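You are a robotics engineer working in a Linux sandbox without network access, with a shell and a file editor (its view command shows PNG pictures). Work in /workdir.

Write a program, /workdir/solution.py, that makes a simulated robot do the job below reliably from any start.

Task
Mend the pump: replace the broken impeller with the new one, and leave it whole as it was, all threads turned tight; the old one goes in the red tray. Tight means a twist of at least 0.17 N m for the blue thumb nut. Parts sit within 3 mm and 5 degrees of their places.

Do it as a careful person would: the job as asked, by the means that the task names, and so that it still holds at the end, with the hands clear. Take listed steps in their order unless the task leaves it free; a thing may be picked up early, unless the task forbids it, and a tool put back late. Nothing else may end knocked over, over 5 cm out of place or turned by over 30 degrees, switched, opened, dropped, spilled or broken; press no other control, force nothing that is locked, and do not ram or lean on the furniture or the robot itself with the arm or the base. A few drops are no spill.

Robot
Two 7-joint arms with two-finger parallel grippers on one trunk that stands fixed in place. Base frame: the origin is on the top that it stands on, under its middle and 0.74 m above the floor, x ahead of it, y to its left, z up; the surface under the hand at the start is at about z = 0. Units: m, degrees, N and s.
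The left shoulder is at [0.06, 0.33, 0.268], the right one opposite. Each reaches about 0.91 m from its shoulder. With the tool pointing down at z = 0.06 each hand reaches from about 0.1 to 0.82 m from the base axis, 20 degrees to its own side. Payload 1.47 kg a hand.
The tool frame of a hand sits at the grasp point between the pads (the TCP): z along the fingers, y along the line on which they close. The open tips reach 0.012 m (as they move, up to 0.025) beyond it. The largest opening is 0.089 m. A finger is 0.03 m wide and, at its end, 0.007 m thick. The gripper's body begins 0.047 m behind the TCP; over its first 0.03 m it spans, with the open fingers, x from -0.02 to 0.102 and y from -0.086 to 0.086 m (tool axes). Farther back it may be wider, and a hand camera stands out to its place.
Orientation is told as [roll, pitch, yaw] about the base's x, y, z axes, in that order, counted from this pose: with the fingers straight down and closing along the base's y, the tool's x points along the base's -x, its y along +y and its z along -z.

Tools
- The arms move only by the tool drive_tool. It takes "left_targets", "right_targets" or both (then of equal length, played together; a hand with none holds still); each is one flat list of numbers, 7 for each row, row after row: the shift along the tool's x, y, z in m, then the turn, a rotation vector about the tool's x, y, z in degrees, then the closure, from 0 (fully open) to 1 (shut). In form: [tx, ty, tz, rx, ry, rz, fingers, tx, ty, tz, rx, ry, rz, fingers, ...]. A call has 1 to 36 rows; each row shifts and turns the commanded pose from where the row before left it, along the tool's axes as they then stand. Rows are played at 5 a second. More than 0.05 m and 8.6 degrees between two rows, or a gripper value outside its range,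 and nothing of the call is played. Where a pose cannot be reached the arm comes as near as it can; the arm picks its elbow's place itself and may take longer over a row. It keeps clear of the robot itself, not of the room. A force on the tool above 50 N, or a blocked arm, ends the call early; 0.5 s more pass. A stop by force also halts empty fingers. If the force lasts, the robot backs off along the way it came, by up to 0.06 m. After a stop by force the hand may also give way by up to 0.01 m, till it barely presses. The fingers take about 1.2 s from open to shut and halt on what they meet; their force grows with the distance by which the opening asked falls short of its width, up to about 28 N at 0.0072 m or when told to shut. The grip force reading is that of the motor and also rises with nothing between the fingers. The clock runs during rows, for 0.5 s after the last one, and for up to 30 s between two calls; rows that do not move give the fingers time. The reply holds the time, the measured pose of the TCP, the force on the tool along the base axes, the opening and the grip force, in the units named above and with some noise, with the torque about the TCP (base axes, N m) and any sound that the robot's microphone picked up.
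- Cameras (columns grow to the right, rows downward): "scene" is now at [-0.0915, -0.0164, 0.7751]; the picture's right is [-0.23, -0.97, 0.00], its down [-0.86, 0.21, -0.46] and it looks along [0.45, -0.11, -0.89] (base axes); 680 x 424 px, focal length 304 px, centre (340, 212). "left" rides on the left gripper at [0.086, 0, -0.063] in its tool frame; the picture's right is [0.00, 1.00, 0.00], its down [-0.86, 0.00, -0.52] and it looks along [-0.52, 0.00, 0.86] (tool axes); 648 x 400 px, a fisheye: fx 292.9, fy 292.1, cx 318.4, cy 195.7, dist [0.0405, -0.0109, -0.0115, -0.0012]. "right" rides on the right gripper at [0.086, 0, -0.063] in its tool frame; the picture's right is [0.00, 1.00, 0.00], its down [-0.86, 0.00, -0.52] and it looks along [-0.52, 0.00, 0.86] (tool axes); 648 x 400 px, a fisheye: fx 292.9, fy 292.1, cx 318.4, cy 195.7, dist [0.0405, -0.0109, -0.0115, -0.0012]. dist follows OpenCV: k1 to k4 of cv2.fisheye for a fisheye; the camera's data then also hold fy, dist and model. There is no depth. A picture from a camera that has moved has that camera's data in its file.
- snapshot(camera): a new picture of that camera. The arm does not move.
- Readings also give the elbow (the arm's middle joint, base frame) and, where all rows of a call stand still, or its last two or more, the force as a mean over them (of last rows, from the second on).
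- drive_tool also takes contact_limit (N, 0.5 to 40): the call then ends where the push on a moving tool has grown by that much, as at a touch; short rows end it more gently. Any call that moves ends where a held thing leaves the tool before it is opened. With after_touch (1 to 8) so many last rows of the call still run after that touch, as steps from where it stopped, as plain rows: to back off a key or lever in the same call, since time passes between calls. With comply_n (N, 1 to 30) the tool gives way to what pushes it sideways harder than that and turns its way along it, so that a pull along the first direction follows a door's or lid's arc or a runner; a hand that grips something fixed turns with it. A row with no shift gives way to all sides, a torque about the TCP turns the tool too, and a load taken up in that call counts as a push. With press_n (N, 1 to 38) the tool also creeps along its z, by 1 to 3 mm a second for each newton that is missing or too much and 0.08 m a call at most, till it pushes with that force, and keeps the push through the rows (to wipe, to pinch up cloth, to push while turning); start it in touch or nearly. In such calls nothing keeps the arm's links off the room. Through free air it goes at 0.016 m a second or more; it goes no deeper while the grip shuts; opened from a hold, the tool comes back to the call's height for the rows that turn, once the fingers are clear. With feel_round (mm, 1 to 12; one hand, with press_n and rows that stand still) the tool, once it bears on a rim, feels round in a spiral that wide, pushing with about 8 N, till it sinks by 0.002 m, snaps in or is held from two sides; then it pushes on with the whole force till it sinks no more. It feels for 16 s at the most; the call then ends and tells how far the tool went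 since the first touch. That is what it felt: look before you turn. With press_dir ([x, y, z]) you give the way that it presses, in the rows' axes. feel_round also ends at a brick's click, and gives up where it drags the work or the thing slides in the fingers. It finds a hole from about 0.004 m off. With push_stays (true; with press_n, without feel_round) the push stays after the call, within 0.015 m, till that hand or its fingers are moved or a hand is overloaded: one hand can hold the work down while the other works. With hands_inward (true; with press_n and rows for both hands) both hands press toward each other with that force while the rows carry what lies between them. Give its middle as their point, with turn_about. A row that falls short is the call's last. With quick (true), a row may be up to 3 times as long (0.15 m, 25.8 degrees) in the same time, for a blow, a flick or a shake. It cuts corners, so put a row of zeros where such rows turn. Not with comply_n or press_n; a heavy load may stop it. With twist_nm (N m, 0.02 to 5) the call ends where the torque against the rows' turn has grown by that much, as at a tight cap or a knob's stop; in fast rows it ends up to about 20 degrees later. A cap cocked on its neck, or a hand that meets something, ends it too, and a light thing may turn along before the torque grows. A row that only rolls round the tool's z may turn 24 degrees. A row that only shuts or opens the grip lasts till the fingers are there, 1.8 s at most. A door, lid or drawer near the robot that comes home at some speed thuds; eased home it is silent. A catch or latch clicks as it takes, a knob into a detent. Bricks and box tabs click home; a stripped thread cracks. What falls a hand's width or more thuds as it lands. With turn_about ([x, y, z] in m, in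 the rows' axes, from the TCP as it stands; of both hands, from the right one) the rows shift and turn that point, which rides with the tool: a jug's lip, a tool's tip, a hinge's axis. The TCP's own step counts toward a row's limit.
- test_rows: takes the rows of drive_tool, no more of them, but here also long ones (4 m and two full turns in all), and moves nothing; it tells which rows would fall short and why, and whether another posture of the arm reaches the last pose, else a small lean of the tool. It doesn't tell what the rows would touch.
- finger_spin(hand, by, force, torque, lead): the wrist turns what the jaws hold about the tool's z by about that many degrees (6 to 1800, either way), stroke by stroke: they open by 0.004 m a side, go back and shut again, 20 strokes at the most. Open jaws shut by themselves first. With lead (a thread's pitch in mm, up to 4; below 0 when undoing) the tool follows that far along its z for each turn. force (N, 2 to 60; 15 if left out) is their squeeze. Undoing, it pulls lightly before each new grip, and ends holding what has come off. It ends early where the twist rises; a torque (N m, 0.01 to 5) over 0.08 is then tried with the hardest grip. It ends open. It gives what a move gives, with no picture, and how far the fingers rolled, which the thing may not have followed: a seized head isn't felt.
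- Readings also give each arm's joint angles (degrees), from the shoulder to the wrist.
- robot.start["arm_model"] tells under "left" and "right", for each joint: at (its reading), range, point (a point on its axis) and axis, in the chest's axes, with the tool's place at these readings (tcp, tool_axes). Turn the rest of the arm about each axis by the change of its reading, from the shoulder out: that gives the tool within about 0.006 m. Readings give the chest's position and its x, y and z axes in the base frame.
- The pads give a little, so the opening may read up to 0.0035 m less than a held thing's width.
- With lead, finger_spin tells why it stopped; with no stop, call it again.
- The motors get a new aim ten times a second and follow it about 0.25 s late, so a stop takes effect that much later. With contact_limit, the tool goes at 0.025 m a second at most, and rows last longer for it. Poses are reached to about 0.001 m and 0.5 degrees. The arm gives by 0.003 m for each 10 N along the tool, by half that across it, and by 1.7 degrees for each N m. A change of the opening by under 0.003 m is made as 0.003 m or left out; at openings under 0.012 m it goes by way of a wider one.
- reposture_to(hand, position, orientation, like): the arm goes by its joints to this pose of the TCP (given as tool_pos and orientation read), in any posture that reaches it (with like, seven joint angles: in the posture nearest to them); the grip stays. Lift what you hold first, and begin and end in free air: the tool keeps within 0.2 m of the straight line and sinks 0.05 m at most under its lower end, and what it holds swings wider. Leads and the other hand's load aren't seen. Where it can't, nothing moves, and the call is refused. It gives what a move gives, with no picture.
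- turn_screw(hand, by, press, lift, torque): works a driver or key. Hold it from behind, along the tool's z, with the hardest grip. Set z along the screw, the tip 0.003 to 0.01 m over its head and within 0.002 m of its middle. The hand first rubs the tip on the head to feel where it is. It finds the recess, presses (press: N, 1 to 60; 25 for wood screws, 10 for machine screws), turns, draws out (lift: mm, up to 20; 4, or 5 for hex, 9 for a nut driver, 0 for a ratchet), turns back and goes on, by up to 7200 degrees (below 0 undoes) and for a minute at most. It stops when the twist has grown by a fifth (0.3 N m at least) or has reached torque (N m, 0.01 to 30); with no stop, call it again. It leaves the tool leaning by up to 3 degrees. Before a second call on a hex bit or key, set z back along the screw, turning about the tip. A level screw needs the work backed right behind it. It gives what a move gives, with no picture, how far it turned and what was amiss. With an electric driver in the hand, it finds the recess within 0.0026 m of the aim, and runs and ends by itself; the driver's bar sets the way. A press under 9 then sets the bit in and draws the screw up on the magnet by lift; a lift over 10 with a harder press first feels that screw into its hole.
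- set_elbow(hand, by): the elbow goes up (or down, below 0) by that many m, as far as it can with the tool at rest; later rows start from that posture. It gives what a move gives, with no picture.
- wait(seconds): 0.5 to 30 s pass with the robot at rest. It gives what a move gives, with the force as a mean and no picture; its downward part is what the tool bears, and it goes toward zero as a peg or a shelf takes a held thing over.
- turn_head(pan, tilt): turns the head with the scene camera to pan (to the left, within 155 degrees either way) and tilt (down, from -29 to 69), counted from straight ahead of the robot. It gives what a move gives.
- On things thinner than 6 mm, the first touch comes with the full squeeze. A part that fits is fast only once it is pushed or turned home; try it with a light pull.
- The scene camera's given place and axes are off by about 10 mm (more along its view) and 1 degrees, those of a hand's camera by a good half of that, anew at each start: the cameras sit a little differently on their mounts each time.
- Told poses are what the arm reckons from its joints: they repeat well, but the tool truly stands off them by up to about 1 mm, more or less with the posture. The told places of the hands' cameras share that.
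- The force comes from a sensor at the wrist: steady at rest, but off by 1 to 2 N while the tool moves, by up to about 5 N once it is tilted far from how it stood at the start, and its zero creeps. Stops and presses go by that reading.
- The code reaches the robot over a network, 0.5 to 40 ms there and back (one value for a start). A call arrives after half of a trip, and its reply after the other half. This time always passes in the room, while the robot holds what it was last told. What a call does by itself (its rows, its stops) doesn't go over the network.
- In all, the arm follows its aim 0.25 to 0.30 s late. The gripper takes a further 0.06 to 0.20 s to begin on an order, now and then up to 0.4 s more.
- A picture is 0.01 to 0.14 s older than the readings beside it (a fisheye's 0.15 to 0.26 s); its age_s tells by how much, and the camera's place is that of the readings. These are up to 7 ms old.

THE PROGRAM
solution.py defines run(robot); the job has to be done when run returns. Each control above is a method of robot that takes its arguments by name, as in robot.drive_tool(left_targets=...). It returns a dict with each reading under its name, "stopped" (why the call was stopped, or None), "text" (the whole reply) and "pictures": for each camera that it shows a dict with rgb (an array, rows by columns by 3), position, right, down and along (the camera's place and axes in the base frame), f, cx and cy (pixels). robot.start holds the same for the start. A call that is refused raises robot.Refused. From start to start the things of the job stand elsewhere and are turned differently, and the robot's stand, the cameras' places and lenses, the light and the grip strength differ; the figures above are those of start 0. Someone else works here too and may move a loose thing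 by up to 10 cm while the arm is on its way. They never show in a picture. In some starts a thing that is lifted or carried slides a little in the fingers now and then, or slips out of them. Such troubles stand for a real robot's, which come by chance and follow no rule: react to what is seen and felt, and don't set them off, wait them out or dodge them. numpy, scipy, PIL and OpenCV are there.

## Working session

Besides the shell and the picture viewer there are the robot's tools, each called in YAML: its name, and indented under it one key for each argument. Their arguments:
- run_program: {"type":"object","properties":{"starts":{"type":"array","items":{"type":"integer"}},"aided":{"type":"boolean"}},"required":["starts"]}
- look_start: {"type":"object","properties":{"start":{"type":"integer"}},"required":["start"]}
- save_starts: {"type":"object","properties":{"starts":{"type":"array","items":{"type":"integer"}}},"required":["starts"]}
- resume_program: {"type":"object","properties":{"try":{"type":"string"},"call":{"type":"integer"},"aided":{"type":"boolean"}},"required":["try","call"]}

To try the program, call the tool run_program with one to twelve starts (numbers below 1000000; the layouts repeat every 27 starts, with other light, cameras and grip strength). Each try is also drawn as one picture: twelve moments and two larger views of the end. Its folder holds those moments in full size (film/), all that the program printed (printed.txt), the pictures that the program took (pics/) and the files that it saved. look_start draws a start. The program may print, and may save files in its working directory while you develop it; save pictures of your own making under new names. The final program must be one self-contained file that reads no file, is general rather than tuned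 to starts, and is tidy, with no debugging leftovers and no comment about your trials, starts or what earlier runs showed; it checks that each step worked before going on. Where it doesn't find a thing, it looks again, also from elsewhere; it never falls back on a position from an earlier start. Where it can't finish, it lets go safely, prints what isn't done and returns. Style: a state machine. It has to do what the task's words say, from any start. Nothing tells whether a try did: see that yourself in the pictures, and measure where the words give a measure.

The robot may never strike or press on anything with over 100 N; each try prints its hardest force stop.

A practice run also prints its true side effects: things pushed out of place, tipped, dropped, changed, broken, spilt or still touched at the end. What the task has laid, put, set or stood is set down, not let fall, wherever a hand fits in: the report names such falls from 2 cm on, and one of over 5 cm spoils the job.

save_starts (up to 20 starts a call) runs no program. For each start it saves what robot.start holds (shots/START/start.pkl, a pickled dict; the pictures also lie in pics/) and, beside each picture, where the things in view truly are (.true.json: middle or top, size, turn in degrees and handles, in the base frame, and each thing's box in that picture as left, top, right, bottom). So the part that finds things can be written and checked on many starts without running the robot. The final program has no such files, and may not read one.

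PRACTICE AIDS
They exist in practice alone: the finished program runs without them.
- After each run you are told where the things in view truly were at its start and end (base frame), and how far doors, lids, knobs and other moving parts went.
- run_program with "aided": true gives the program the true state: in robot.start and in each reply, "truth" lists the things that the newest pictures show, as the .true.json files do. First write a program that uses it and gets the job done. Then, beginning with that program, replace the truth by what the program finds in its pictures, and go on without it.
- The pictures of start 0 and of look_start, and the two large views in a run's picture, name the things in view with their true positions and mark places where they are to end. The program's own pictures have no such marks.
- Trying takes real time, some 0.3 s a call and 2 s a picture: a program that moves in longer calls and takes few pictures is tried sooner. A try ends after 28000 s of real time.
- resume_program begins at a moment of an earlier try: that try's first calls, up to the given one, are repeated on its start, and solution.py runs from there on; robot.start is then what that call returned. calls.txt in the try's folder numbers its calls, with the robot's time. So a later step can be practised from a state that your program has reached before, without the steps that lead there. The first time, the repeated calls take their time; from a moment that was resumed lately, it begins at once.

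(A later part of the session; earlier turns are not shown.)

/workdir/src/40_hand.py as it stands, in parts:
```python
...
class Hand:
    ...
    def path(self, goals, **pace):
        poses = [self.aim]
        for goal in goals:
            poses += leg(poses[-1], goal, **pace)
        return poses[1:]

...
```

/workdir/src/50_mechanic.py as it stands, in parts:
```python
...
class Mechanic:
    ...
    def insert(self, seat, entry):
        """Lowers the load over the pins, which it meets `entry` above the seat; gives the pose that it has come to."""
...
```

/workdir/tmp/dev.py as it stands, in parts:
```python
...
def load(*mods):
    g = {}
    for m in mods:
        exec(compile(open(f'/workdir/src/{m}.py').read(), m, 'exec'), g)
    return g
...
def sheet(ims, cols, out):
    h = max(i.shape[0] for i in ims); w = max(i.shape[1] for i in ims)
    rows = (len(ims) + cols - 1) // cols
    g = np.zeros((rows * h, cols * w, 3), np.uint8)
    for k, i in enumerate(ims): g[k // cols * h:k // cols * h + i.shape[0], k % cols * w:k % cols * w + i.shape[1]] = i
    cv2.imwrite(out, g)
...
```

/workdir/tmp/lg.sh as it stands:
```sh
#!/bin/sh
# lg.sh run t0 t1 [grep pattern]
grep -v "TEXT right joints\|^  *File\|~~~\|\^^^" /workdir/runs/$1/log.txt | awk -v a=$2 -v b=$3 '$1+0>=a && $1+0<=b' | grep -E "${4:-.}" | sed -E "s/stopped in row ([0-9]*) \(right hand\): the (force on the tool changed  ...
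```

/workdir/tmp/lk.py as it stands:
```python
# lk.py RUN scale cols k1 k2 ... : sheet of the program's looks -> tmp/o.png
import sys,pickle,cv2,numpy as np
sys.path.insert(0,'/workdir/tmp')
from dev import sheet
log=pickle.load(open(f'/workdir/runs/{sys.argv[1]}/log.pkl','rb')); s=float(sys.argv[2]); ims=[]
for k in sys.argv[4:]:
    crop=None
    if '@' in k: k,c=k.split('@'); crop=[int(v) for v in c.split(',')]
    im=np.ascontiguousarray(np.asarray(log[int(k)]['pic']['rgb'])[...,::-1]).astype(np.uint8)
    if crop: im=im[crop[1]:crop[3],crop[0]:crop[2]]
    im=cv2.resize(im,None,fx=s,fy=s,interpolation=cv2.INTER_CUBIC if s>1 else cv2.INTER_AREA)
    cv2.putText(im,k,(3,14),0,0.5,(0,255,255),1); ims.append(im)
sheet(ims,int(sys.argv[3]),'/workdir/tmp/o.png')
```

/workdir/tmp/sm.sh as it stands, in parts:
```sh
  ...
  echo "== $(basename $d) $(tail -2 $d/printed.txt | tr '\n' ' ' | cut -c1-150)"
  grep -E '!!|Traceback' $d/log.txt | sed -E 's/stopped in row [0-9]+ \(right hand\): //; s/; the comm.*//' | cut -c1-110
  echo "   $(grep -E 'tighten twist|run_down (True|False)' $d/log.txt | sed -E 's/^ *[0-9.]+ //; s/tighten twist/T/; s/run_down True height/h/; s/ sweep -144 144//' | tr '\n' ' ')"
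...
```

run_program:
  starts: [134,135,136,137,139,141,142,144]
  aided: true

```text
start 134: the program ran to its end; ended at 565 s after 493 calls; force stops 0; side effects: none; picture: runs/032_start134/film.png
truly, at the start (base frame, m): new impeller middle [0.372, -0.018, 0.012], turned -62.0 degrees; pump housing middle [0.26, 0.053, 0.103], turned -90.0 degrees; blue thumb nut middle [0.26, -0.003, 0.113], turned -90.0 degrees; blue thumb nut middle [0.303, 0.08, 0.113], turned -90.0 degrees; blue thumb nut middle [0.217, 0.08, 0.113], turned -90.0 degrees; broken impeller middle [0.26, 0.05, 0.086], turned -90.0 degrees; red tray inside top [0.23, -0.25, 0.004], turned -84.0 degrees; pump leaflet middle [0.551, -0.214, 0.133], turned -82.0 degrees; red tray middle [0.23, -0.25, 0.013], turned -84.0 degrees
truly, at the end (base frame, m): new impeller middle [0.27, -0.119, 0.012], turned -30.0 degrees; pump housing middle [0.26, 0.053, 0.103], turned -90.0 degrees; blue thumb nut middle [0.203, -0.102, 0.008], turned 141.0 degrees; blue thumb nut middle [0.303, 0.08, 0.113], turned -90.0 degrees; blue thumb nut middle [0.217, 0.08, 0.113], turned -90.0 degrees; broken impeller middle [0.26, 0.05, 0.086], turned -90.0 degrees; red tray inside top [0.23, -0.25, 0.004], turned -84.0 degrees; pump leaflet middle [0.551, -0.214, 0.133], turned -82.0 degrees; red tray middle [0.23, -0.25, 0.013], turned -84.0 degrees
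Not done: nut lying loose, not on its seat; old impeller on its seat, not in the tray; new impeller lying loose, not on its seat; nut not tightened; nut not tightened; nut not tightened.
end 565.1

start 135: the program ran to its end; ended at 1056 s after 766 calls; force stops 0; side effects: none; picture: runs/032_start135/film.png
truly, at the start (base frame, m): new impeller middle [0.352, -0.229, 0.012], turned -42.0 degrees; pump housing middle [0.26, 0.053, 0.103], turned -90.0 degrees; blue thumb nut middle [0.26, -0.003, 0.113], turned -90.0 degrees; blue thumb nut middle [0.303, 0.08, 0.113], turned -90.0 degrees; blue thumb nut middle [0.217, 0.08, 0.113], turned -90.0 degrees; broken impeller middle [0.26, 0.05, 0.086], turned -90.0 degrees; red tray inside top [0.317, -0.353, 0.004], turned -84.0 degrees; pump leaflet middle [0.526, -0.242, 0.133], turned -98.0 degrees; red tray middle [0.317, -0.353, 0.013], turned -84.0 degrees
truly, at the end (base frame, m): new impeller middle [0.273, -0.491, 0.012], turned -148.0 degrees; pump housing middle [0.26, 0.053, 0.103], turned -90.0 degrees; blue thumb nut middle [0.186, -0.235, 0.008], turned 30.0 degrees; blue thumb nut middle [0.303, 0.08, 0.113], turned -90.0 degrees; blue thumb nut middle [0.217, 0.08, 0.113], turned -90.0 degrees; broken impeller middle [0.26, 0.05, 0.086], turned -90.0 degrees; red tray inside top [0.317, -0.353, 0.004], turned -84.0 degrees; pump leaflet middle [0.526, -0.242, 0.133], turned -98.0 degrees; red tray middle [0.317, -0.353, 0.013], turned -84.0 degrees
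Not done: nut in the tray, not on its seat; old impeller on its seat, not in the tray; new impeller lying loose, not on its seat; nut not tightened; nut not tightened; nut not tightened.
end 1056.4

start 136: the program ran to its end; ended at 2162 s after 1630 calls; force stops 0; side effects: pump nut0 on the floor; picture: runs/032_start136/film.png
truly, at the start (base frame, m): new impeller middle [0.206, -0.24, 0.012], turned 46.0 degrees; pump housing middle [0.26, 0.053, 0.103], turned -90.0 degrees; blue thumb nut middle [0.26, -0.003, 0.113], turned -90.0 degrees; blue thumb nut middle [0.303, 0.081, 0.113], turned -90.0 degrees; blue thumb nut middle [0.217, 0.08, 0.113], turned -90.0 degrees; broken impeller middle [0.26, 0.05, 0.086], turned -90.0 degrees; red tray inside top [0.247, -0.373, 0.004], turned -72.0 degrees; pump leaflet middle [0.465, -0.267, 0.133], turned -93.0 degrees; red tray middle [0.247, -0.373, 0.013], turned -72.0 degrees
truly, at the end (base frame, m): new impeller middle [0.229, -0.104, 0.012], turned 84.0 degrees; pump housing middle [0.26, 0.053, 0.103], turned -90.0 degrees; blue thumb nut middle [-0.703, -1.717, -0.727], turned 61.0 degrees; blue thumb nut middle [0.303, 0.081, 0.113], turned -90.0 degrees; blue thumb nut middle [0.217, 0.08, 0.113], turned -90.0 degrees; broken impeller middle [0.26, 0.05, 0.086], turned -90.0 degrees; red tray inside top [0.247, -0.373, 0.004], turned -72.0 degrees; pump leaflet middle [0.465, -0.267, 0.133], turned -93.0 degrees; red tray middle [0.247, -0.373, 0.013], turned -72.0 degrees
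Not done: nut in the tray, not on its seat; old impeller on its seat, not in the tray; new impeller lying loose, not on its seat; nut not tightened; nut not tightened; nut not tightened.
end 2161.8

start 137: the program ran to its end; ended at 819 s after 534 calls; force stops 0; side effects: none; picture: runs/032_start137/film.png
truly, at the start (base frame, m): new impeller middle [0.256, 0.027, 0.012], turned -135.0 degrees; pump housing middle [0.16, 0.003, 0.103], turned -90.0 degrees; blue thumb nut middle [0.16, -0.053, 0.113], turned -90.0 degrees; blue thumb nut middle [0.203, 0.03, 0.113], turned -90.0 degrees; blue thumb nut middle [0.117, 0.03, 0.113], turned -90.0 degrees; broken impeller middle [0.16, 0.0, 0.086], turned -90.0 degrees; red tray inside top [0.055, -0.185, 0.004], turned -106.0 degrees; pump leaflet middle [0.416, -0.276, 0.133], turned -87.0 degrees
truly, at the end (base frame, m): new impeller middle [0.236, 0.142, 0.012], turned 154.0 degrees; pump housing middle [0.16, 0.003, 0.103], turned -90.0 degrees; blue thumb nut middle [0.309, 0.116, 0.008], turned 104.0 degrees; blue thumb nut middle [0.203, 0.03, 0.113], turned -90.0 degrees; blue thumb nut middle [0.117, 0.03, 0.113], turned -90.0 degrees; broken impeller middle [0.16, 0.0, 0.086], turned -90.0 degrees; red tray inside top [0.055, -0.185, 0.004], turned -106.0 degrees; pump leaflet middle [0.43, -0.269, 0.133], turned -91.0 degrees
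Not done: nut lying loose, not on its seat; old impeller on its seat, not in the tray; new impeller lying loose, not on its seat; nut not tightened; nut not tightened; nut not tightened.
end 818.6

start 139: the program ran to its end; ended at 544 s after 333 calls; force stops 0; side effects: none; picture: runs/032_start139/film.png
truly, at the start (base frame, m): new impeller middle [0.315, 0.089, 0.012], turned -99.0 degrees; pump housing middle [0.21, 0.103, 0.103], turned -90.0 degrees; blue thumb nut middle [0.21, 0.047, 0.113], turned -90.0 degrees; blue thumb nut middle [0.253, 0.13, 0.113], turned -90.0 degrees; blue thumb nut middle [0.167, 0.13, 0.113], turned -90.0 degrees; red tray inside top [0.125, -0.139, 0.004], turned 19.0 degrees; pump leaflet middle [0.415, -0.201, 0.133], turned -99.0 degrees; pencil case middle [0.536, 0.525, 0.03], turned -83.0 degrees
truly, at the end (base frame, m): new impeller middle [0.232, -0.071, 0.012], turned -62.0 degrees; pump housing middle [0.21, 0.103, 0.103], turned -90.0 degrees; blue thumb nut middle [0.123, -0.053, 0.008], turned -159.0 degrees; blue thumb nut middle [0.253, 0.13, 0.113], turned -90.0 degrees; blue thumb nut middle [0.167, 0.13, 0.113], turned -90.0 degrees; red tray inside top [0.125, -0.139, 0.004], turned 19.0 degrees; pump leaflet middle [0.415, -0.201, 0.133], turned -99.0 degrees; red tray middle [0.125, -0.139, 0.013], turned 19.0 degrees
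Not done: nut lying loose, not on its seat; old impeller on its seat, not in the tray; new impeller lying loose, not on its seat; nut not tightened; nut not tightened; nut not tightened.
end 544.2

start 141: the program ran to its end; ended at 1038 s after 556 calls; force stops 0; side effects: none; picture: runs/032_start141/film.png
truly, at the start (base frame, m): new impeller middle [0.122, 0.14, 0.012], turned 32.0 degrees; pump housing middle [0.21, 0.103, 0.103], turned -90.0 degrees; blue thumb nut middle [0.21, 0.047, 0.113], turned -90.0 degrees; blue thumb nut middle [0.253, 0.13, 0.113], turned -90.0 degrees; blue thumb nut middle [0.167, 0.13, 0.113], turned -90.0 degrees; red tray inside top [0.205, -0.203, 0.004], turned -168.0 degrees; pump leaflet middle [0.462, -0.132, 0.133], turned -86.0 degrees; red tray middle [0.205, -0.203, 0.013], turned -168.0 degrees; pencil case middle [0.536, 0.525, 0.03], turned -83.0 degrees
truly, at the end (base frame, m): new impeller middle [0.263, -0.063, 0.012], turned -74.0 degrees; pump housing middle [0.21, 0.103, 0.103], turned -90.0 degrees; blue thumb nut middle [0.188, -0.081, 0.008], turned -144.0 degrees; blue thumb nut middle [0.253, 0.13, 0.113], turned -90.0 degrees; blue thumb nut middle [0.167, 0.13, 0.113], turned -90.0 degrees; red tray inside top [0.205, -0.203, 0.004], turned -168.0 degrees; pump leaflet middle [0.462, -0.132, 0.133], turned -86.0 degrees; red tray middle [0.205, -0.203, 0.013], turned -168.0 degrees
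Not done: nut lying loose, not on its seat; old impeller on its seat, not in the tray; new impeller lying loose, not on its seat; nut not tightened; nut not tightened; nut not tightened.
end 1038.1

start 142: the program ran to its end; ended at 1705 s after 1379 calls; force stops 0; side effects: pump nut0 on the floor; picture: runs/032_start142/film.png
truly, at the start (base frame, m): new impeller middle [0.355, -0.254, 0.012], turned 81.0 degrees; pump housing middle [0.147, -0.062, 0.103], turned -45.0 degrees; blue thumb nut middle [0.186, -0.101, 0.113], turned -45.0 degrees; blue thumb nut middle [0.158, -0.011, 0.113], turned -45.0 degrees; blue thumb nut middle [0.096, -0.073, 0.113], turned -45.0 degrees; broken impeller middle [0.148, -0.064, 0.086], turned -45.0 degrees; red tray inside top [0.403, -0.424, 0.004], turned -27.0 degrees; pump leaflet middle [0.538, -0.084, 0.133], turned -27.0 degrees; red tray middle [0.403, -0.424, 0.013], turned -27.0 degrees
truly, at the end (base frame, m): new impeller middle [0.357, -0.228, 0.012], turned 78.0 degrees; pump housing middle [0.147, -0.062, 0.103], turned -45.0 degrees; blue thumb nut middle [0.288, 0.441, -0.727], turned -52.0 degrees; blue thumb nut middle [0.158, -0.011, 0.113], turned -45.0 degrees; blue thumb nut middle [0.096, -0.073, 0.113], turned -45.0 degrees; broken impeller middle [0.148, -0.064, 0.086], turned -45.0 degrees; red tray inside top [0.403, -0.424, 0.004], turned -27.0 degrees; pump leaflet middle [0.538, -0.084, 0.133], turned -27.0 degrees
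Not done: nut in the tray, not on its seat; old impeller on its seat, not in the tray; new impeller lying loose, not on its seat; nut not tightened; nut not tightened; nut not tightened.
end 1705.1

start 144: the program ran to its end; ended at 1184 s after 664 calls; force stops 0; side effects: none; picture: runs/032_start144/film.png
truly, at the start (base frame, m): new impeller middle [0.321, -0.197, 0.012], turned -154.0 degrees; pump housing middle [0.147, -0.062, 0.103], turned -45.0 degrees; blue thumb nut middle [0.186, -0.101, 0.113], turned -45.0 degrees; blue thumb nut middle [0.158, -0.011, 0.113], turned -45.0 degrees; blue thumb nut middle [0.096, -0.073, 0.113], turned -45.0 degrees; broken impeller middle [0.148, -0.064, 0.086], turned -45.0 degrees; red tray inside top [0.339, -0.44, 0.004], turned -80.0 degrees; pump leaflet middle [0.473, -0.002, 0.133], turned -33.0 degrees; red tray middle [0.339, -0.44, 0.013], turned -80.0 degrees
truly, at the end (base frame, m): new impeller middle [0.324, -0.204, 0.012], turned 93.0 degrees; pump housing middle [0.147, -0.062, 0.103], turned -45.0 degrees; blue thumb nut middle [0.546, -0.179, 0.012], turned -152.0 degrees; blue thumb nut middle [0.158, -0.011, 0.113], turned -45.0 degrees; blue thumb nut middle [0.096, -0.073, 0.113], turned -45.0 degrees; broken impeller middle [0.148, -0.064, 0.086], turned -45.0 degrees; red tray inside top [0.339, -0.44, 0.004], turned -80.0 degrees; pump leaflet middle [0.473, -0.002, 0.133], turned -33.0 degrees
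Not done: nut in the tray, not on its seat; old impeller on its seat, not in the tray; new impeller lying loose, not on its seat; nut not tightened; nut not tightened; nut not tightened.
end 1184.1
```

```bash
cd /workdir; for d in runs/032_*; do echo == $d; grep -E "DROPPED|RESCUE|!!|Traceback" $d/log.txt | sed -E 's/stopped in row [0-9]+ \(right hand\): //; s/; the comm.*//; s/, /,/g; s/lying loose//; s/ yaw[-0-9.]+//; s/ty.*//' | cut -c1-100 | awk '{k=$2$3$4$5$6$7; if(k!=p || $2!="!!")print; p=k}'; done
```

```text
== runs/032_start134
 148.7 DROPPED nut [232.5,-102.5,0.0] []
 269.1 RESCUE nut True 121  [256.1,-130.4,-0.0] tilt0.0 err[0.1,-0.4,-0.5] tt0 
 276.2 !! pick the nut is not where it was seen
 326.2 DROPPED nut [202.5,-92.5,0.0] [([0.098,-0.088,0.008],0)]
 350.3 RESCUE nut True 25  [97.2,-88.2,-0.0] tilt0.0 err[-0.8,-0.2,-0.5] tt0 
 377.4 DROPPED nut [192.5,-87.5,0.0] [([0.161,-0.148,0.013],90)]
 448.8 RESCUE nut True 72  [203.1,-101.6,-0.2] tilt0.0 err[0.1,0.4,-0.7] tt0 
 476.2 DROPPED new impeller [277.5,-117.5,0.0] [([0.277,-0.13,0.012],0)]
 499.3 RESCUE new impeller True 24  [276.6,-130.6,0.2] tilt0.0 err[-0.4,-0.6,-0.3] tt0 
 531.3 DROPPED new impeller [272.5,-122.5,0.0] [([0.27,-0.119,0.012],0)]
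 554.2 RESCUE new impeller True 24  [270.0,-119.3,0.1] tilt0.0 err[-0.0,-0.3,-0.4] tt0 
== runs/032_start135
 149.1 DROPPED nut [247.5,-102.5,0.0] [([0.198,-0.237,0.008],180)]
 171.6 RESCUE nut True 24  [199.5,-234.4,-0.3] tilt0.0 err[1.5,2.6,-0.8] tt180 
 186.4 !! pick the nut is not where it was seen
 719.6 DROPPED nut [257.5,-142.5,0.0] [([0.186,-0.235,0.008],0)]
 738.7 !! unwind: the arm falls short of its aim
 749.2 !! recover: the arm falls short of its aim
 780.4 !! unwind: the arm falls short of its aim
 790.9 !! recover: the arm falls short of its aim
 804.3 RESCUE nut False 86 not in sight [255.7,-146.3,87.4] tilt8.0 err[70.2,89.6,86.9] tt0 
 838.2 DROPPED new impeller [282.5,-487.5,0.0] [([0.256,-0.471,0.012],0)]
 879.9 !! unwind: the arm falls short of its aim
 888.8 !! recover: the arm falls short of its aim
 916.9 RESCUE new impeller True 80  [255.1,-470.7,0.6] tilt0.0 err[-0.9,0.3,0.1] tt0 
 948.7 DROPPED new impeller [277.5,-492.5,0.0] [([0.273,-0.491,0.012],0)]
 958.0 !! recover: the arm falls short of its aim
1011.4 !! unwind: the arm falls short of its aim
1020.4 !! recover: the arm falls short of its aim
1049.1 RESCUE new impeller True 101  [272.4,-490.9,0.9] tilt0.0 err[-0.6,0.1,0.4] tt0 
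== runs/032_start136
 144.6 DROPPED nut [217.5,-97.5,0.0] [([-0.132,0.032,-0.695],15)]
 166.9 RESCUE nut True 23  [470.5,-526.5,0.1] tilt0.0 err[167.5,-607.5,-105.4] tt0 
 166.9 !! pick there is no room to take hold of the nut
 227.1 !! search: the nut is not to be found
 482.8 !! pick there is no room to take hold of the nut
 535.5 !! search: the nut is not to be found
 792.8 !! pick there is no room to take hold of the nut
 846.0 !! search: the nut is not to be found
1114.4 !! pick the nut is not where it was seen
1164.4 !! search: the nut is not to be found
1421.3 !! pick there is no room to take hold of the nut
1476.2 !! search: the nut is not to be found
1732.7 !! pick there is no room to take hold of the nut
1785.7 !! search: the nut is not to be found
2073.9 DROPPED new impeller [242.5,-127.5,0.0] [([0.226,-0.101,0.012],0)]
2098.6 RESCUE new impeller True 26  [226.1,-101.1,0.2] tilt0.0 err[0.1,-0.1,-0.3] tt0 
2128.8 DROPPED new impeller [227.5,-107.5,0.0] [([0.229,-0.104,0.012],0)]
2151.0 RESCUE new impeller True 23  [228.3,-103.8,-0.0] tilt0.0 err[-0.7,0.2,-0.5] tt0 
== runs/032_start137
 146.1 DROPPED nut [277.5,97.5,0.0] [([0.415,0.061,0.008],180)]
 168.6 RESCUE nut True 24  [414.0,62.3,-0.0] tilt0.0 err[-1.0,1.3,-0.5] tt180 
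 176.6 !! pick the nut is not where it was seen
 379.8 DROPPED nut [347.5,102.5,0.0] []
 460.6 !! set_right: the nut is not where it was seen
 697.5 RESCUE nut True 319  [308.2,114.8,-0.2] tilt0.0 err[-0.8,-1.2,-0.7] tt0 
 725.8 DROPPED new impeller [237.5,132.5,0.0] [([0.233,0.133,0.012],0)]
 750.1 RESCUE new impeller True 25  [233.5,132.5,0.0] tilt0.0 err[0.5,-0.5,-0.5] tt0 
 782.3 DROPPED new impeller [237.5,137.5,0.0] [([0.236,0.142,0.012],0)]
 807.6 RESCUE new impeller True 26  [235.6,140.6,0.1] tilt0.0 err[-0.4,-1.4,-0.4] tt0 
== runs/032_start139
 142.8 DROPPED nut [217.5,-52.5,0.0] [([0.192,-0.209,0.013],90)]
 253.7 !! set_right: the nut is not where it was seen
 327.1 RESCUE nut True 185  [218.5,-55.4,-0.1] tilt0.0 err[-0.5,0.6,-0.6] tt0 
 351.7 DROPPED nut [217.5,-52.5,0.0] [([0.266,-0.032,0.008],0)]
 374.2 RESCUE nut True 24  [266.4,-31.6,0.0] tilt0.0 err[0.4,0.4,-0.5] tt0 
 402.5 DROPPED nut [222.5,-52.5,0.0] [([0.123,-0.053,0.008],0)]
 424.4 RESCUE nut True 23  [122.6,-53.3,-0.1] tilt0.0 err[-0.4,-0.3,-0.6] tt0 
 455.2 DROPPED new impeller [232.5,-57.5,0.0] [([0.236,-0.065,0.012],0)]
 477.8 RESCUE new impeller True 24  [235.5,-64.5,-0.1] tilt0.0 err[-0.5,0.5,-0.6] tt0 
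 509.4 DROPPED new impeller [232.5,-62.5,0.0] [([0.232,-0.071,0.012],0)]
 532.4 RESCUE new impeller True 24  [231.9,-71.2,0.2] tilt0.0 err[-0.1,-0.2,-0.3] tt0 
== runs/032_start141
 157.1 DROPPED nut [197.5,-72.5,0.0] [([0.042,-0.095,0.013],90)]
 193.9 !! set_right: the arm falls short of its aim
 321.9 RESCUE nut True 166  [197.4,-101.9,-0.1] tilt0.0 err[-0.6,0.1,-0.6] tt0 
 349.4 DROPPED nut [197.5,-97.5,0.0] [([0.102,-0.128,0.008],0)]
 372.7 RESCUE nut True 24  [101.7,-128.6,-0.1] tilt0.0 err[-0.3,-0.6,-0.6] tt0 
 406.6 DROPPED nut [192.5,-92.5,0.0] [([0.248,-0.054,0.008],180)]
 485.2 RESCUE nut True 80  [187.5,-80.5,-0.3] tilt0.0 err[-0.5,0.5,-0.8] tt180 
 520.8 DROPPED new impeller [257.5,-52.5,0.0] [([0.25,-0.056,0.014],134)]
 594.7 !! set_right: the nut is not where it was seen
 746.1 !! set_right: the new impeller is not where it was seen
 957.0 RESCUE new impeller True 437  [252.9,-68.6,-0.1] tilt0.0 err[-1.1,-0.6,-0.6] tt0 
 991.7 DROPPED new impeller [257.5,-57.5,0.0] [([0.263,-0.063,0.012],0)]
1028.3 RESCUE new impeller True 38  [262.6,-63.2,-0.2] tilt0.0 err[-0.4,-0.2,-0.7] tt0 
== runs/032_start142
 148.3 DROPPED nut [187.5,97.5,0.0] []
 288.3 RESCUE nut True 141  [172.0,102.0,-0.2] tilt0.0 err[-1.0,-1.0,-0.7] tt0 
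 314.6 DROPPED nut [187.5,102.5,0.0] [([0.288,0.441,-0.727],90)]
 366.6 !! search: the nut is not to be found
 629.9 RESCUE nut False 316 not in sight [189.5,105.9,88.5] tilt7.9 err[31.0,116.0,-17.0] tt0 
 636.0 !! pick the nut is not where it was seen
 688.1 !! search: the nut is not to be found
 956.4 !! pick the nut is not where it was seen
1009.0 !! search: the nut is not to be found
1278.0 !! pick the nut is not where it was seen
1330.4 !! search: the nut is not to be found
1618.3 DROPPED new impeller [352.5,-252.5,0.0] [([0.354,-0.235,0.012],0)]
1640.2 RESCUE new impeller True 23  [352.9,-235.4,-0.6] tilt0.0 err[-1.1,-0.4,-1.1] tt0 
1672.8 DROPPED new impeller [352.5,-237.5,0.0] [([0.357,-0.228,0.012],0)]
1695.4 RESCUE new impeller True 24  [356.8,-228.4,-0.1] tilt0.0 err[-0.2,-0.4,-0.6] tt0 
== runs/032_start144
 150.2 DROPPED nut [262.5,-157.5,0.0] [([0.245,-0.189,0.008],180)]
 300.4 RESCUE nut True 151  [324.2,-274.5,-0.3] tilt0.0 err[0.2,0.5,-0.8] tt0 
 325.5 DROPPED nut [327.5,-277.5,0.0] [([0.546,-0.179,0.012],90)]
 347.8 !! set_right: there is no room to take hold of the nut
 528.0 RESCUE nut False 204 not in sight [541.7,-172.1,11.5] tilt88.1 err[-0.6,0.3,-0.2] tt90 
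 528.0 !! pick there is no room to take hold of the nut
 565.4 !! set_right: there is no room to take hold of the nut
 757.1 !! pick there is no room to take hold of the nut
 795.6 !! set_right: there is no room to take hold of the nut
 855.3 !! pick the nut is not where it was seen
 881.1 !! set_right: there is no room to take hold of the nut
1097.5 DROPPED new impeller [322.5,-197.5,0.0] [([0.321,-0.204,0.012],0)]
1120.0 RESCUE new impeller True 24  [320.0,-204.0,0.0] tilt0.0 err[-1.0,-0.0,-0.5] tt0 
1152.1 DROPPED new impeller [322.5,-202.5,0.0] [([0.324,-0.204,0.012],0)]
1173.9 RESCUE new impeller True 23  [323.3,-204.4,-0.4] tilt0.0 err[-0.7,-0.4,-0.9] tt0 
```

```bash
cd /workdir; tmp/lg.sh 032_start135 700 805 '#|!!|->|TEXT' | sed -E 's/F \[[^]]*\] Tz [-0-9.]+ //' | cut -c1-200 | head -50
```

```text
 700.8 #507 set_e 0 {'hand': 'right','by': 0.3} [259.0,-141.9,77.1] [0.0,-0.1,-169.9] gap 0.0403 J [97,-143,172] 
 703.4 #510 d2 [259.3,-141.7,78.2] [-0.2,0.0,179.8] gap 0.0403 J [91,-134,172] 
 706.2 #511 d11 {c5.0} [259.4,-141.5,28.1] [-0.1,0.0,179.9] gap 0.0403 J [99,-118,156] 
 709.6 #514 d1 [259.4,-141.5,28.0] [-0.2,0.0,179.9] gap 0.0248 J [99,-118,156] 
 710.6 #515 d2 {c12} [258.9,-141.7,35.9] [-0.2,0.0,180.0] gap 0.0248 J [97,-119,158] 
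 713.6 #518 d11 [257.7,-142.9,115.1] [-0.3,-8.0,-120.0] gap 0.0248 J [96,-148,127] 
 714.8 #519 set_e 0 {'hand': 'right','by': 0.3} [257.7,-143.0,115.0] [-0.3,-8.0,-120.1] gap 0.0248 J [117,-166,148] 
 716.0 #520 d1 [257.7,-143.0,114.9] [-0.3,-8.0,-120.1] gap 0.0439 J [117,-166,148] 
 724.2 #525 d14 [290.3,-379.4,360.6] [0.2,0.0,-134.7] gap 0.0439 J [23,-173,111] 
 728.0 #528 d10 [289.8,-139.6,360.5] [-0.2,-0.2,-135.2] gap 0.0439 J [65,-159,148] 
 729.2 #529 set_e 0 {'hand': 'right','by': 0.3} [290.0,-140.0,360.5] [-0.3,-0.1,-135.2] gap 0.0439 J [57,-171,163] 
 732.9 #532 d9 [229.3,60.4,359.6] [0.1,-0.1,-94.7] gap 0.0439 J [125,-156,143] 
 734.0 #533 set_e 0 {'hand': 'right','by': 0.3} [229.3,60.1,359.9] [0.1,0.0,-94.8] gap 0.0439 J [139,-163,148] 
 735.0 next_state -> UNWIND call 535
 737.7 #536 d8 [286.4,38.1,370.7] [0.1,0.3,-108.8] gap 0.0439 J [169,-175,164] 
 737.7 TEXT right hand out of reach,approached as far as the arm can: row 4 (row 4: joint 5,6 at its end (1 is at the shoulder); short by 0.025 m and 6.0 degrees)
 738.7 #537 d2 [229.5,60.5,363.5] [0.2,0.2,-95.2] gap 0.0439 J [160,-172,156] 
 738.7 !! unwind: the arm falls short of its aim
 744.4 #539 d19 [329.5,-430.0,360.8] [0.0,0.1,135.0] gap 0.0439 J [60,-150,164] 
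 745.4 #540 set_e 0 {'hand': 'right','by': 0.3} [329.7,-429.9,360.8] [0.0,0.1,135.1] gap 0.0439 J [60,-156,172] 
 748.2 #543 d11 [329.2,-346.4,359.8] [0.0,0.2,135.0] gap 0.0439 J [54,-148,175] 
 748.2 TEXT right hand out of reach,approached as far as the arm can: row 5 (row 5: joint 6,7 at its end (1 is at the shoulder); short by 0.023 m and 0.0 degrees)
 749.2 #544 d2 [329.9,-403.7,360.3] [-0.1,0.0,135.1] gap 0.0439 J [58,-150,168] 
 749.2 !! recover: the arm falls short of its aim
 752.5 #546 d8 [360.1,-379.8,359.9] [-0.1,-0.1,180.0] gap 0.0439 J [68,-157,142] 
 753.5 #547 set_e 0 {'hand': 'right','by': 0.3} [360.1,-379.7,359.6] [-0.1,-0.1,179.9] gap 0.0439 J [66,-168,156] 
 757.5 #550 d10 [360.2,-140.9,358.4] [0.0,-0.1,179.9] gap 0.0439 J [79,-145,175] 
 758.4 #551 set_e 0 {'hand': 'right','by': 0.3} [360.3,-140.8,358.4] [0.0,-0.1,179.9] gap 0.0439 J [79,-145,175] 
 760.9 #554 d9 [345.9,-93.2,358.0] [0.2,0.3,-170.0] gap 0.0439 J [85,-145,175] 
 760.9 TEXT right hand out of reach,approached as far as the arm can: row 3 (row 3: joint 6,7 at its end (1 is at the shoulder); short by 0.011 m and 2.0 degrees)
 762.0 #555 d2 [359.8,-141.2,358.2] [-0.3,0.2,179.8] gap 0.0439 J [79,-145,175] 
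 762.0 !! recover: the arm falls short of its aim
 765.9 #557 d11 [290.0,-380.1,360.7] [0.0,-0.2,-135.1] gap 0.0439 J [32,-168,105] 
 769.7 #560 d10 [289.8,-139.6,360.6] [-0.1,-0.1,-135.2] gap 0.0439 J [63,-149,135] 
 770.9 #561 set_e 0 {'hand': 'right','by': 0.3} [289.6,-140.1,360.9] [-0.1,0.0,-135.2] gap 0.0439 J [61,-168,159] 
 774.5 #564 d9 [229.7,59.7,360.8] [0.1,-0.1,-95.1] gap 0.0439 J [126,-156,144] 
 775.6 #565 set_e 0 {'hand': 'right','by': 0.3} [229.6,59.6,361.0] [0.0,0.0,-95.1] gap 0.0439 J [143,-165,150] 
 776.7 next_state -> UNWIND call 567
 779.2 #568 d8 [291.6,36.0,370.7] [-2.3,1.1,-110.4] gap 0.0439 J [176,-176,166] 
 779.2 TEXT right hand out of reach,approached as far as the arm can: row 4 (row 4: joint 3,5,6 at its end (1 is at the shoulder); short by 0.019 m and 5.0 degrees)
 780.4 #569 d3 [229.5,59.0,363.8] [-0.3,-0.2,-95.0] gap 0.0439 J [166,-174,157] 
 780.4 !! unwind: the arm falls short of its aim
 786.1 #571 d19 [329.2,-430.1,359.4] [0.1,0.0,135.1] gap 0.0439 J [60,-151,166] 
 787.1 #572 set_e 0 {'hand': 'right','by': 0.3} [329.5,-429.6,360.0] [-0.1,-0.1,135.0] gap 0.0439 J [60,-157,174] 
 789.9 #575 d10 [329.3,-340.4,358.0] [-0.2,0.1,135.1] gap 0.0439 J [54,-148,175] 
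 789.9 TEXT right hand out of reach,approached as far as the arm can: row 5 (row 5: joint 6,7 at its end (1 is at the shoulder); short by 0.031 m and 0.0 degrees)
 790.9 #576 d2 [329.0,-400.6,360.2] [-0.3,0.0,135.1] gap 0.0439 J [57,-150,168] 
 790.9 !! recover: the arm falls short of its aim
 794.1 #578 d8 [360.6,-379.4,359.8] [0.0,0.1,179.9] gap 0.0439 J [68,-157,142] 
 795.2 #579 set_e 0 {'hand': 'right','by': 0.3} [360.4,-379.8,359.6] [0.0,0.0,179.8] gap 0.0439 J [66,-168,156] 
```

```bash
cd /workdir; tmp/lg.sh 032_start135 140 700 '#|!!|->|TEXT|recog|locate' | sed -E 's/F \[[^]]*\] Tz [-0-9.]+ //; s/gap [0-9.]+ //; s/\{.hand.*0.3\}//; s/STOP.*//; s/yaw[-0-9.]+//; s/ty.*//' | cut -c1-110 | awk '{ if ($0 ~ /J \[/) { split($0,a,"J \\["); split(a[2],b,","); d=b[2]-p; if (d<0) d=-d; if (d>25) print; p=b[2]} else print }' | head -90
```

```text
 162.5 recognise new impeller n3 0.90 [352.2,-228.4,0.2]  tilt0.0 err[0.2,0.6,-0.3] tt0 
 162.5 recognise tray n3 0.84 [318.4,-354.1,-0.4]  tilt0.0 truth none
 162.5 next_state -> SEARCH call 89
 171.6 locate nut n2 0.60 [199.5,-234.4,-0.3]  tilt0.0 err[1.5,2.6,-0.8] tt180 
 171.6 next_state -> REMOVE_NUT call 97
 182.2 recognise nut n1 0.68 [198.2,-234.5,-0.8]  tilt0.0 err[0.2,2.5,-1.3] tt180 
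 186.4 recognise nut n2 0.60 [198.1,-236.3,-2.7]  tilt0.0 err[0.1,0.7,-3.2] tt180 
 186.4 !! pick the nut is not where it was seen
 199.9 recognise new impeller n3 0.90 [352.6,-228.5,0.5]  tilt0.0 err[0.6,0.5,0.0] tt0 
 199.9 recognise tray n3 0.82 [318.9,-353.8,0.5]  tilt0.0 truth none
 199.9 next_state -> SEARCH call 133
 209.2 locate nut n2 0.61 [198.7,-236.8,-0.2]  tilt0.0 err[0.7,0.2,-0.7] tt180 
 209.2 next_state -> REMOVE_NUT call 141
 219.4 recognise nut n1 0.70 [197.6,-234.5,-0.8]  tilt0.0 err[-0.4,2.5,-1.3] tt180 
 223.0 recognise nut n2 0.56 [197.8,-235.6,-1.9]  tilt0.0 err[-0.2,1.4,-2.4] tt180 
 223.0 !! pick the nut is not where it was seen
 236.6 recognise new impeller n3 0.87 [352.7,-228.6,0.4]  tilt0.0 err[0.7,0.4,-0.1] tt0 
 236.6 recognise tray n3 0.83 [318.4,-353.7,0.5]  tilt0.0 truth none
 236.6 next_state -> SEARCH call 177
 246.4 locate nut n2 0.66 [197.9,-236.3,-0.2]  tilt0.0 err[-0.1,0.7,-0.7] tt180 
 246.4 next_state -> REMOVE_NUT call 185
 257.0 recognise nut n1 0.61 [200.8,-237.8,-0.5]  tilt0.0 err[2.8,-0.8,-1.0] tt180 
 260.6 recognise nut n2 0.54 [200.1,-237.5,-1.1]  tilt0.0 err[2.1,-0.5,-1.6] tt180 
 260.6 !! pick the nut is not where it was seen
 273.7 recognise new impeller n3 0.89 [352.0,-228.5,0.5]  tilt0.0 err[0.0,0.5,-0.0] tt0 
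 273.7 recognise tray n3 0.86 [318.0,-353.6,0.4]  tilt0.0 truth none
 273.7 next_state -> SEARCH call 221
 283.2 locate nut n2 0.71 [197.7,-236.8,16.0]  tilt178.7 err[-0.3,0.0,0.5] tt180 
 283.2 next_state -> SET_RIGHT call 229
 291.8 recognise nut n1 0.86 [197.3,-237.5,14.9]  tilt179.6 err[-0.7,-0.5,-0.6] tt180 
 296.9 recognise nut n2 0.87 [197.7,-237.0,15.6]  tilt179.6 err[-0.3,-0.1,0.1] tt180 
 301.8 recognise nut n1 0.82 [198.2,-237.4,16.2]  tilt179.4 err[0.1,-0.4,0.7] tt180 
 313.9 #253 set_e 0  [258.4,-165.4,44.3] [0.2,63.9,-90.0] J [-116,75,-172] 
 325.1 #260 d10 [257.9,-149.6,220.2] [0.2,-0.1,-90.1] J [-32,-25,-23] 
 330.1 locate nut n2 0.59 [267.1,-188.3,13.1]  tilt88.2 err[1.6,-3.7,0.3] tt90 
 342.5 locate nut n3 0.66 [258.3,-170.8,13.1]  tilt94.3 err[-0.7,0.4,-0.5] tt90 
 342.5 next_state -> SET_RIGHT call 270
 361.1 recognise nut n1 0.77 [258.8,-170.5,13.5]  tilt91.8 err[-0.2,0.6,0.3] tt90 
 365.9 #277 d19 [263.3,-179.6,84.5] [-0.2,-21.4,114.0] J [-34,6,82] 
 367.0 recognise nut n2 0.82 [258.6,-171.0,12.8]  tilt90.8 err[-0.3,0.2,-0.3] tt90 
 372.2 recognise nut n1 0.80 [258.6,-171.1,13.2]  tilt91.1 err[-0.2,0.1,0.0] tt90 
 383.3 #293 d28 [257.1,-163.7,45.6] [-0.5,63.8,-90.3] J [-126,-38,-98] 
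 385.7 #294 set_e 0  [257.4,-163.7,44.9] [-0.4,63.7,-90.2] J [-109,72,-170] 
 392.8 recognise nut n1 0.47 [247.3,-158.6,0.0]  tilt0.0 err[-0.7,2.4,-5.5] tt90 
 398.0 #303 d10 [257.6,-142.9,219.9] [0.0,0.2,-90.0] J [-33,-26,-22] 
 403.0 locate nut n2 0.60 [248.2,-173.2,11.7]  tilt90.4 err[-0.2,-4.7,-1.4] tt90 
 403.0 next_state -> SET_RIGHT call 309
 416.6 recognise nut n1 0.67 [249.6,-172.8,15.5]  tilt93.1 err[1.2,-4.3,2.1] tt90 
 421.8 recognise nut n2 0.61 [248.4,-173.1,13.5]  tilt93.4 err[0.1,-4.6,0.1] tt90 
 426.8 recognise nut n1 0.62 [248.2,-171.8,13.2]  tilt91.5 err[0.4,-3.3,-0.0] tt90 
 437.4 #329 set_e 0  [258.1,-163.1,44.9] [-0.1,63.9,-90.3] J [-111,74,-171] 
 444.3 recognise nut n1 0.61 [255.8,-142.5,-0.2]  tilt0.0 
 444.3 next_state -> UNWIND call 336
 450.1 #338 set_e 0  [390.3,0.3,379.5] [-0.2,-0.2,-134.8] J [-100,14,-11] 
 452.9 next_state -> REMOVE_NUT call 339
 459.7 recognise nut n1 0.54 [256.1,-142.0,-0.1]  tilt0.0 
 459.7 !! pick the nut is not where it was seen
 474.3 recognise new impeller n3 0.88 [352.4,-228.4,0.5]  tilt0.0 
 474.3 recognise tray n3 0.83 [318.6,-353.6,0.6]  tilt0.0 
 474.3 next_state -> SEARCH call 355
 483.4 locate nut n2 0.61 [256.6,-141.3,-0.1]  tilt0.0 
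 483.4 next_state -> REMOVE_NUT call 363
 495.6 recognise nut n1 0.50 [259.3,-142.5,-0.3]  tilt0.0 
 495.6 !! pick the nut is not where it was seen
 509.4 recognise new impeller n3 0.87 [352.7,-228.5,0.3]  tilt0.0 
 509.4 recognise tray n3 0.84 [318.4,-353.7,0.4]  tilt0.0 
 509.4 next_state -> SEARCH call 379
 519.1 locate nut n2 0.74 [255.7,-141.6,14.7]  tilt179.7 
 519.1 next_state -> SET_RIGHT call 387
 526.7 recognise nut n1 0.84 [255.7,-141.9,15.2]  tilt179.1 
 531.6 recognise nut n2 0.85 [255.9,-141.8,15.7]  tilt179.5 
 536.6 recognise nut n1 0.79 [255.8,-142.3,14.8]  tilt178.7 
 557.5 locate nut n2 0.60 [253.9,-152.7,-0.3]  tilt0.0 err[0.9,0.3,-0.8] tt180 
 566.4 locate nut n3 0.59 [254.0,-152.8,-0.4]  tilt0.0 err[1.0,0.2,-0.9] tt180 
 576.8 locate nut n4 0.59 [254.0,-152.8,-0.4]  tilt0.0 err[1.0,0.2,-0.9] tt180 
 590.6 locate nut n5 0.71 [253.2,-153.3,15.8]  tilt179.3 err[0.2,-0.2,0.3] tt180 
 590.6 next_state -> SET_RIGHT call 429
 609.9 recognise nut n1 0.69 [253.2,-153.1,15.3]  tilt176.9 err[0.6,-0.2,-0.2] tt180 
 614.8 recognise nut n2 0.77 [253.7,-153.3,16.1]  tilt179.3 err[0.8,-0.2,0.6] tt180 
 619.9 recognise nut n1 0.76 [253.7,-153.4,15.9]  tilt179.5 err[0.6,-0.5,0.4] tt180 
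 629.1 #452 d18 [257.2,-164.9,45.1] [-0.1,63.5,-90.4] J [-105,30,-142] 
 630.7 #453 set_e 0  [258.1,-165.1,45.2] [0.3,64.0,-89.5] J [-114,74,-171] 
 641.7 #460 d11 [257.4,-149.5,219.9] [0.2,0.0,-90.3] J [-32,-25,-23] 
 646.7 locate nut n2 0.73 [254.2,-152.1,12.8]  tilt84.4 err[-0.5,0.4,0.5] tt90 
 646.7 next_state -> SET_RIGHT call 466
 653.8 recognise nut n1 0.79 [255.9,-152.0,14.9]  tilt87.2 err[1.3,0.5,2.3] tt90 
 658.1 recognise nut n2 0.78 [254.1,-152.7,12.6]  tilt87.8 err[-0.3,-0.2,-0.1] tt90 
 663.4 recognise nut n1 0.86 [254.4,-153.1,12.9]  tilt92.1 err[-0.3,-0.7,-0.3] tt90 
 671.9 #483 d14 [252.9,-159.2,45.0] [0.0,64.0,-105.1] J [-146,-141,1] 
 681.7 #491 d11 [256.8,-143.2,219.7] [0.3,0.1,-105.1] J [22,-176,144] 
```

```bash
cd /workdir; tmp/lg.sh 032_start135 366 398 | grep -v test_rows | sed -E 's/Tz [-0-9.]+ //; s/\{.hand.*0.3\}//' | cut -c1-150; K=$(tmp/lg.sh 032_start135 366 398 'look [0-9]' | awk '{print $3}' | tr '\n' ' '); python3 tmp/lk.py 032_start135 1.5 3 $(for k in $K; do echo $k@180,120,460,400; done)
```

```text
 367.0 look 46 [263.3,-179.6,84.5] w102 lean[19.6,8.6]
 367.0 recognise nut n2 0.82 [258.6,-171.0,12.8] yaw25.9 tilt90.8 err[-0.3,0.2,-0.3] tt90 ty-156
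 368.4 #280 d1 [263.0,-180.5,84.5] [-0.3,-20.6,114.6] F [-0.1,0.2,0.1] gap 0.0409 J [-33,6,82] 
 371.2 #281 d11 {c5.0} [263.2,-180.1,34.3] [-0.3,-20.6,114.6] F [-0.3,-0.1,0.3] gap 0.0409 J [-44,18,70] 
 372.2 look 47 [262.9,-180.0,34.4] w102 lean[18.9,8.3]
 372.2 recognise nut n1 0.80 [258.6,-171.1,13.2] yaw28.0 tilt91.1 err[-0.2,0.1,0.0] tt90 ty-156
 374.7 #284 d1 [263.0,-180.0,34.4] [0.0,-20.3,114.5] F [-0.4,0.3,0.1] gap 0.0248 J [-43,18,71] 
 374.7 take nut [-1.9,0.0,23.8]
 375.7 #285 d2 {c12} [263.0,-180.0,42.3] [0.1,-20.3,114.5] F [-0.1,0.2,0.2] gap 0.0248 J [-40,15,74] 
 375.7 choose [257.5,-163.8,25.0] w-50 lean[64.0,-0.0]
 383.3 #293 d28 [257.1,-163.7,45.6] [-0.5,63.8,-90.3] F [-0.5,0.3,-0.9] gap 0.0248 J [-126,-38,-98] 
 385.7 #294 set_e 0  [257.4,-163.7,44.9] [-0.4,63.7,-90.2] F [-0.5,0.2,-0.8] gap 0.0248 J [-109,72,-170] 
 386.8 look 48 [256.9,-163.7,44.7] w-50 lean[63.7,0.3]
 386.8 measure_hold nut 0.83 [-1.4,-0.1,22.9] tilt8.5 yaw-61.2 err[-0.2,-0.7,-0.3] tt6 ty-35
 389.6 #297 d10 {c3.5} [257.3,-163.9,24.5] [-0.5,63.7,-90.4] F [0.0,0.3,0.0] gap 0.0248 J [-118,70,-172] STOP9 as was asked; the commanded p
 390.7 #298 d1 [257.4,-163.9,24.5] [-0.5,63.7,-90.4] F [-0.5,0.4,-0.6] gap 0.037 J [-118,70,-172] 
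 391.8 #299 d1 [257.5,-163.3,58.5] [-0.6,63.7,-90.5] F [-0.4,0.5,-0.9] gap 0.037 J [-93,76,-168] 
 391.8 release lying loose
 392.8 look 49 [257.4,-163.4,59.3] w-50 lean[63.9,0.1]
 392.8 recognise nut n1 0.47 [247.3,-158.6,0.0] yaw118.7 tilt0.0 err[-0.7,2.4,-5.5] tt90 ty0
 392.8 choose [257.2,-142.9,220.0] w-46 lean[0.0,-0.0]
 398.0 #303 d10 [257.6,-142.9,219.9] [0.0,0.2,-90.0] F [-0.7,-0.4,0.0] gap 0.037 J [-33,-26,-22] 
```

View /workdir/tmp/o.png

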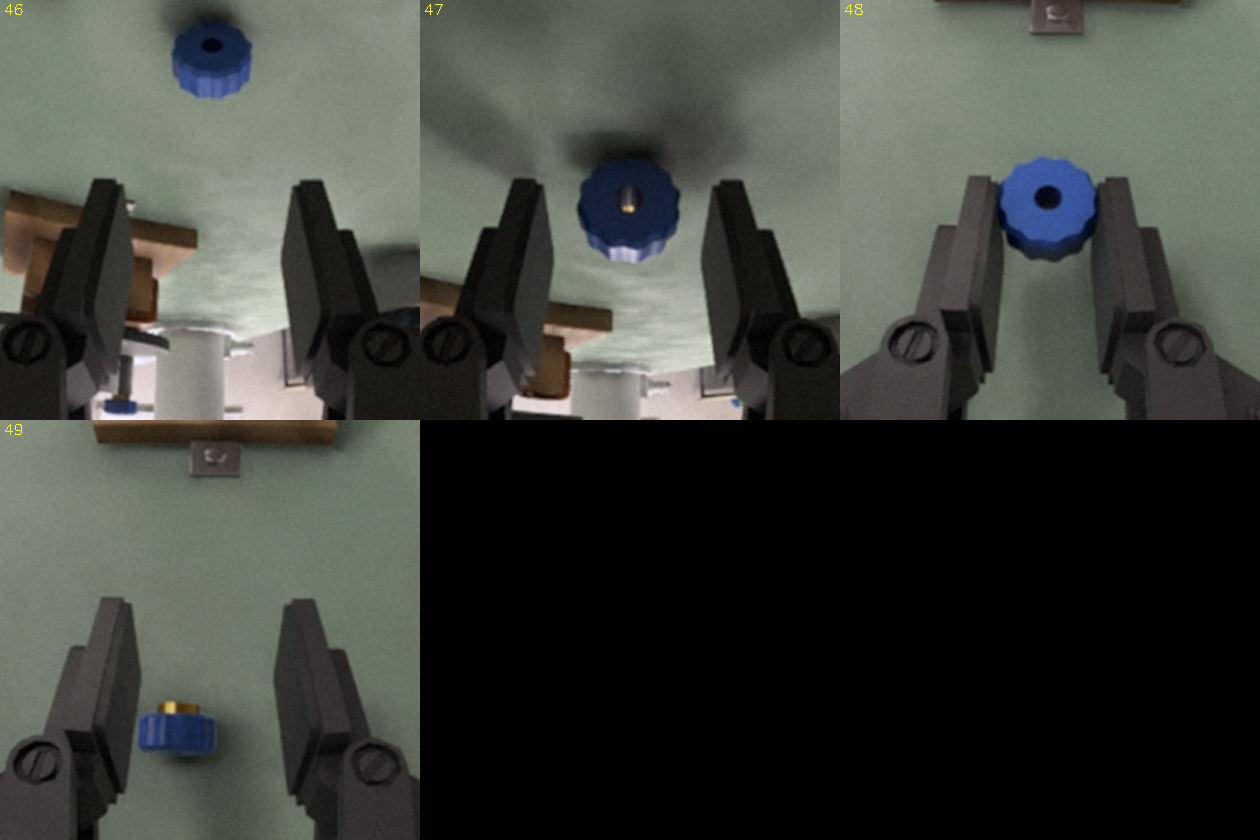

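```bash
cd /workdir; tmp/lg.sh 032_start136 150 170 'look [0-9]|locate'; tmp/lg.sh 032_start135 163 172 'look [0-9]|locate'; tmp/lg.sh 032_start144 335 350 'look [0-9]|locate'; python3 - <<'E'
import sys; sys.path.insert(0,'tmp')
from t7 import *
ims=[]
for run,k in [('032_start136',15),('032_start136',16),('032_start135',15),('032_start144',-30)]:
    log=pickle.load(open(f'runs/{run}/log.pkl','rb'))
    if k<0: k=[i for i,e in enumerate(log) if e['t']<348][-1]
    ims.append(np.ascontiguousarray(np.asarray(log[k]['pic']['rgb'])[...,::-1]).astype(np.uint8))
sheet(ims,2,'tmp/o.png')
E
```

```text
 150.7 look 12 [289.6,-380.4,359.1] w-58 lean[0.3,0.1]
 154.6 look 13 [290.7,-139.8,359.7] w-5 lean[-0.1,0.1]
 158.0 look 14 [230.2,59.4,359.9] w-19 lean[-0.2,-0.1]
 163.1 look 15 [215.2,-95.5,219.1] w-18 lean[0.1,-0.0]
 166.9 look 16 [215.0,-96.3,219.1] w41 lean[-0.0,0.1]
 166.9 locate nut n2 0.61 [470.5,-526.5,0.1] yaw10.9 tilt0.0 err[167.5,-607.5,-105.4] tt0 ty-90
 167.6 look 15 [245.9,-105.4,219.9] w-25 lean[0.2,0.0]
 171.6 look 16 [244.9,-105.3,219.4] w35 lean[0.2,0.1]
 171.6 locate nut n2 0.60 [199.5,-234.4,-0.3] yaw15.0 tilt0.0 err[1.5,2.6,-0.8] tt180 ty81
 338.1 look 37 [270.0,10.1,359.8] w63 lean[0.1,-0.0]
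 344.0 look 38 [331.5,-277.6,220.3] w56 lean[0.3,-0.0]
 347.8 look 39 [331.9,-277.2,220.2] w-4 lean[-0.3,-0.2]
 347.8 locate nut n2 0.66 [549.5,-186.8,10.9] yaw167.4 tilt77.4 err[-1.0,-2.0,0.5] tt90 ty-152
```

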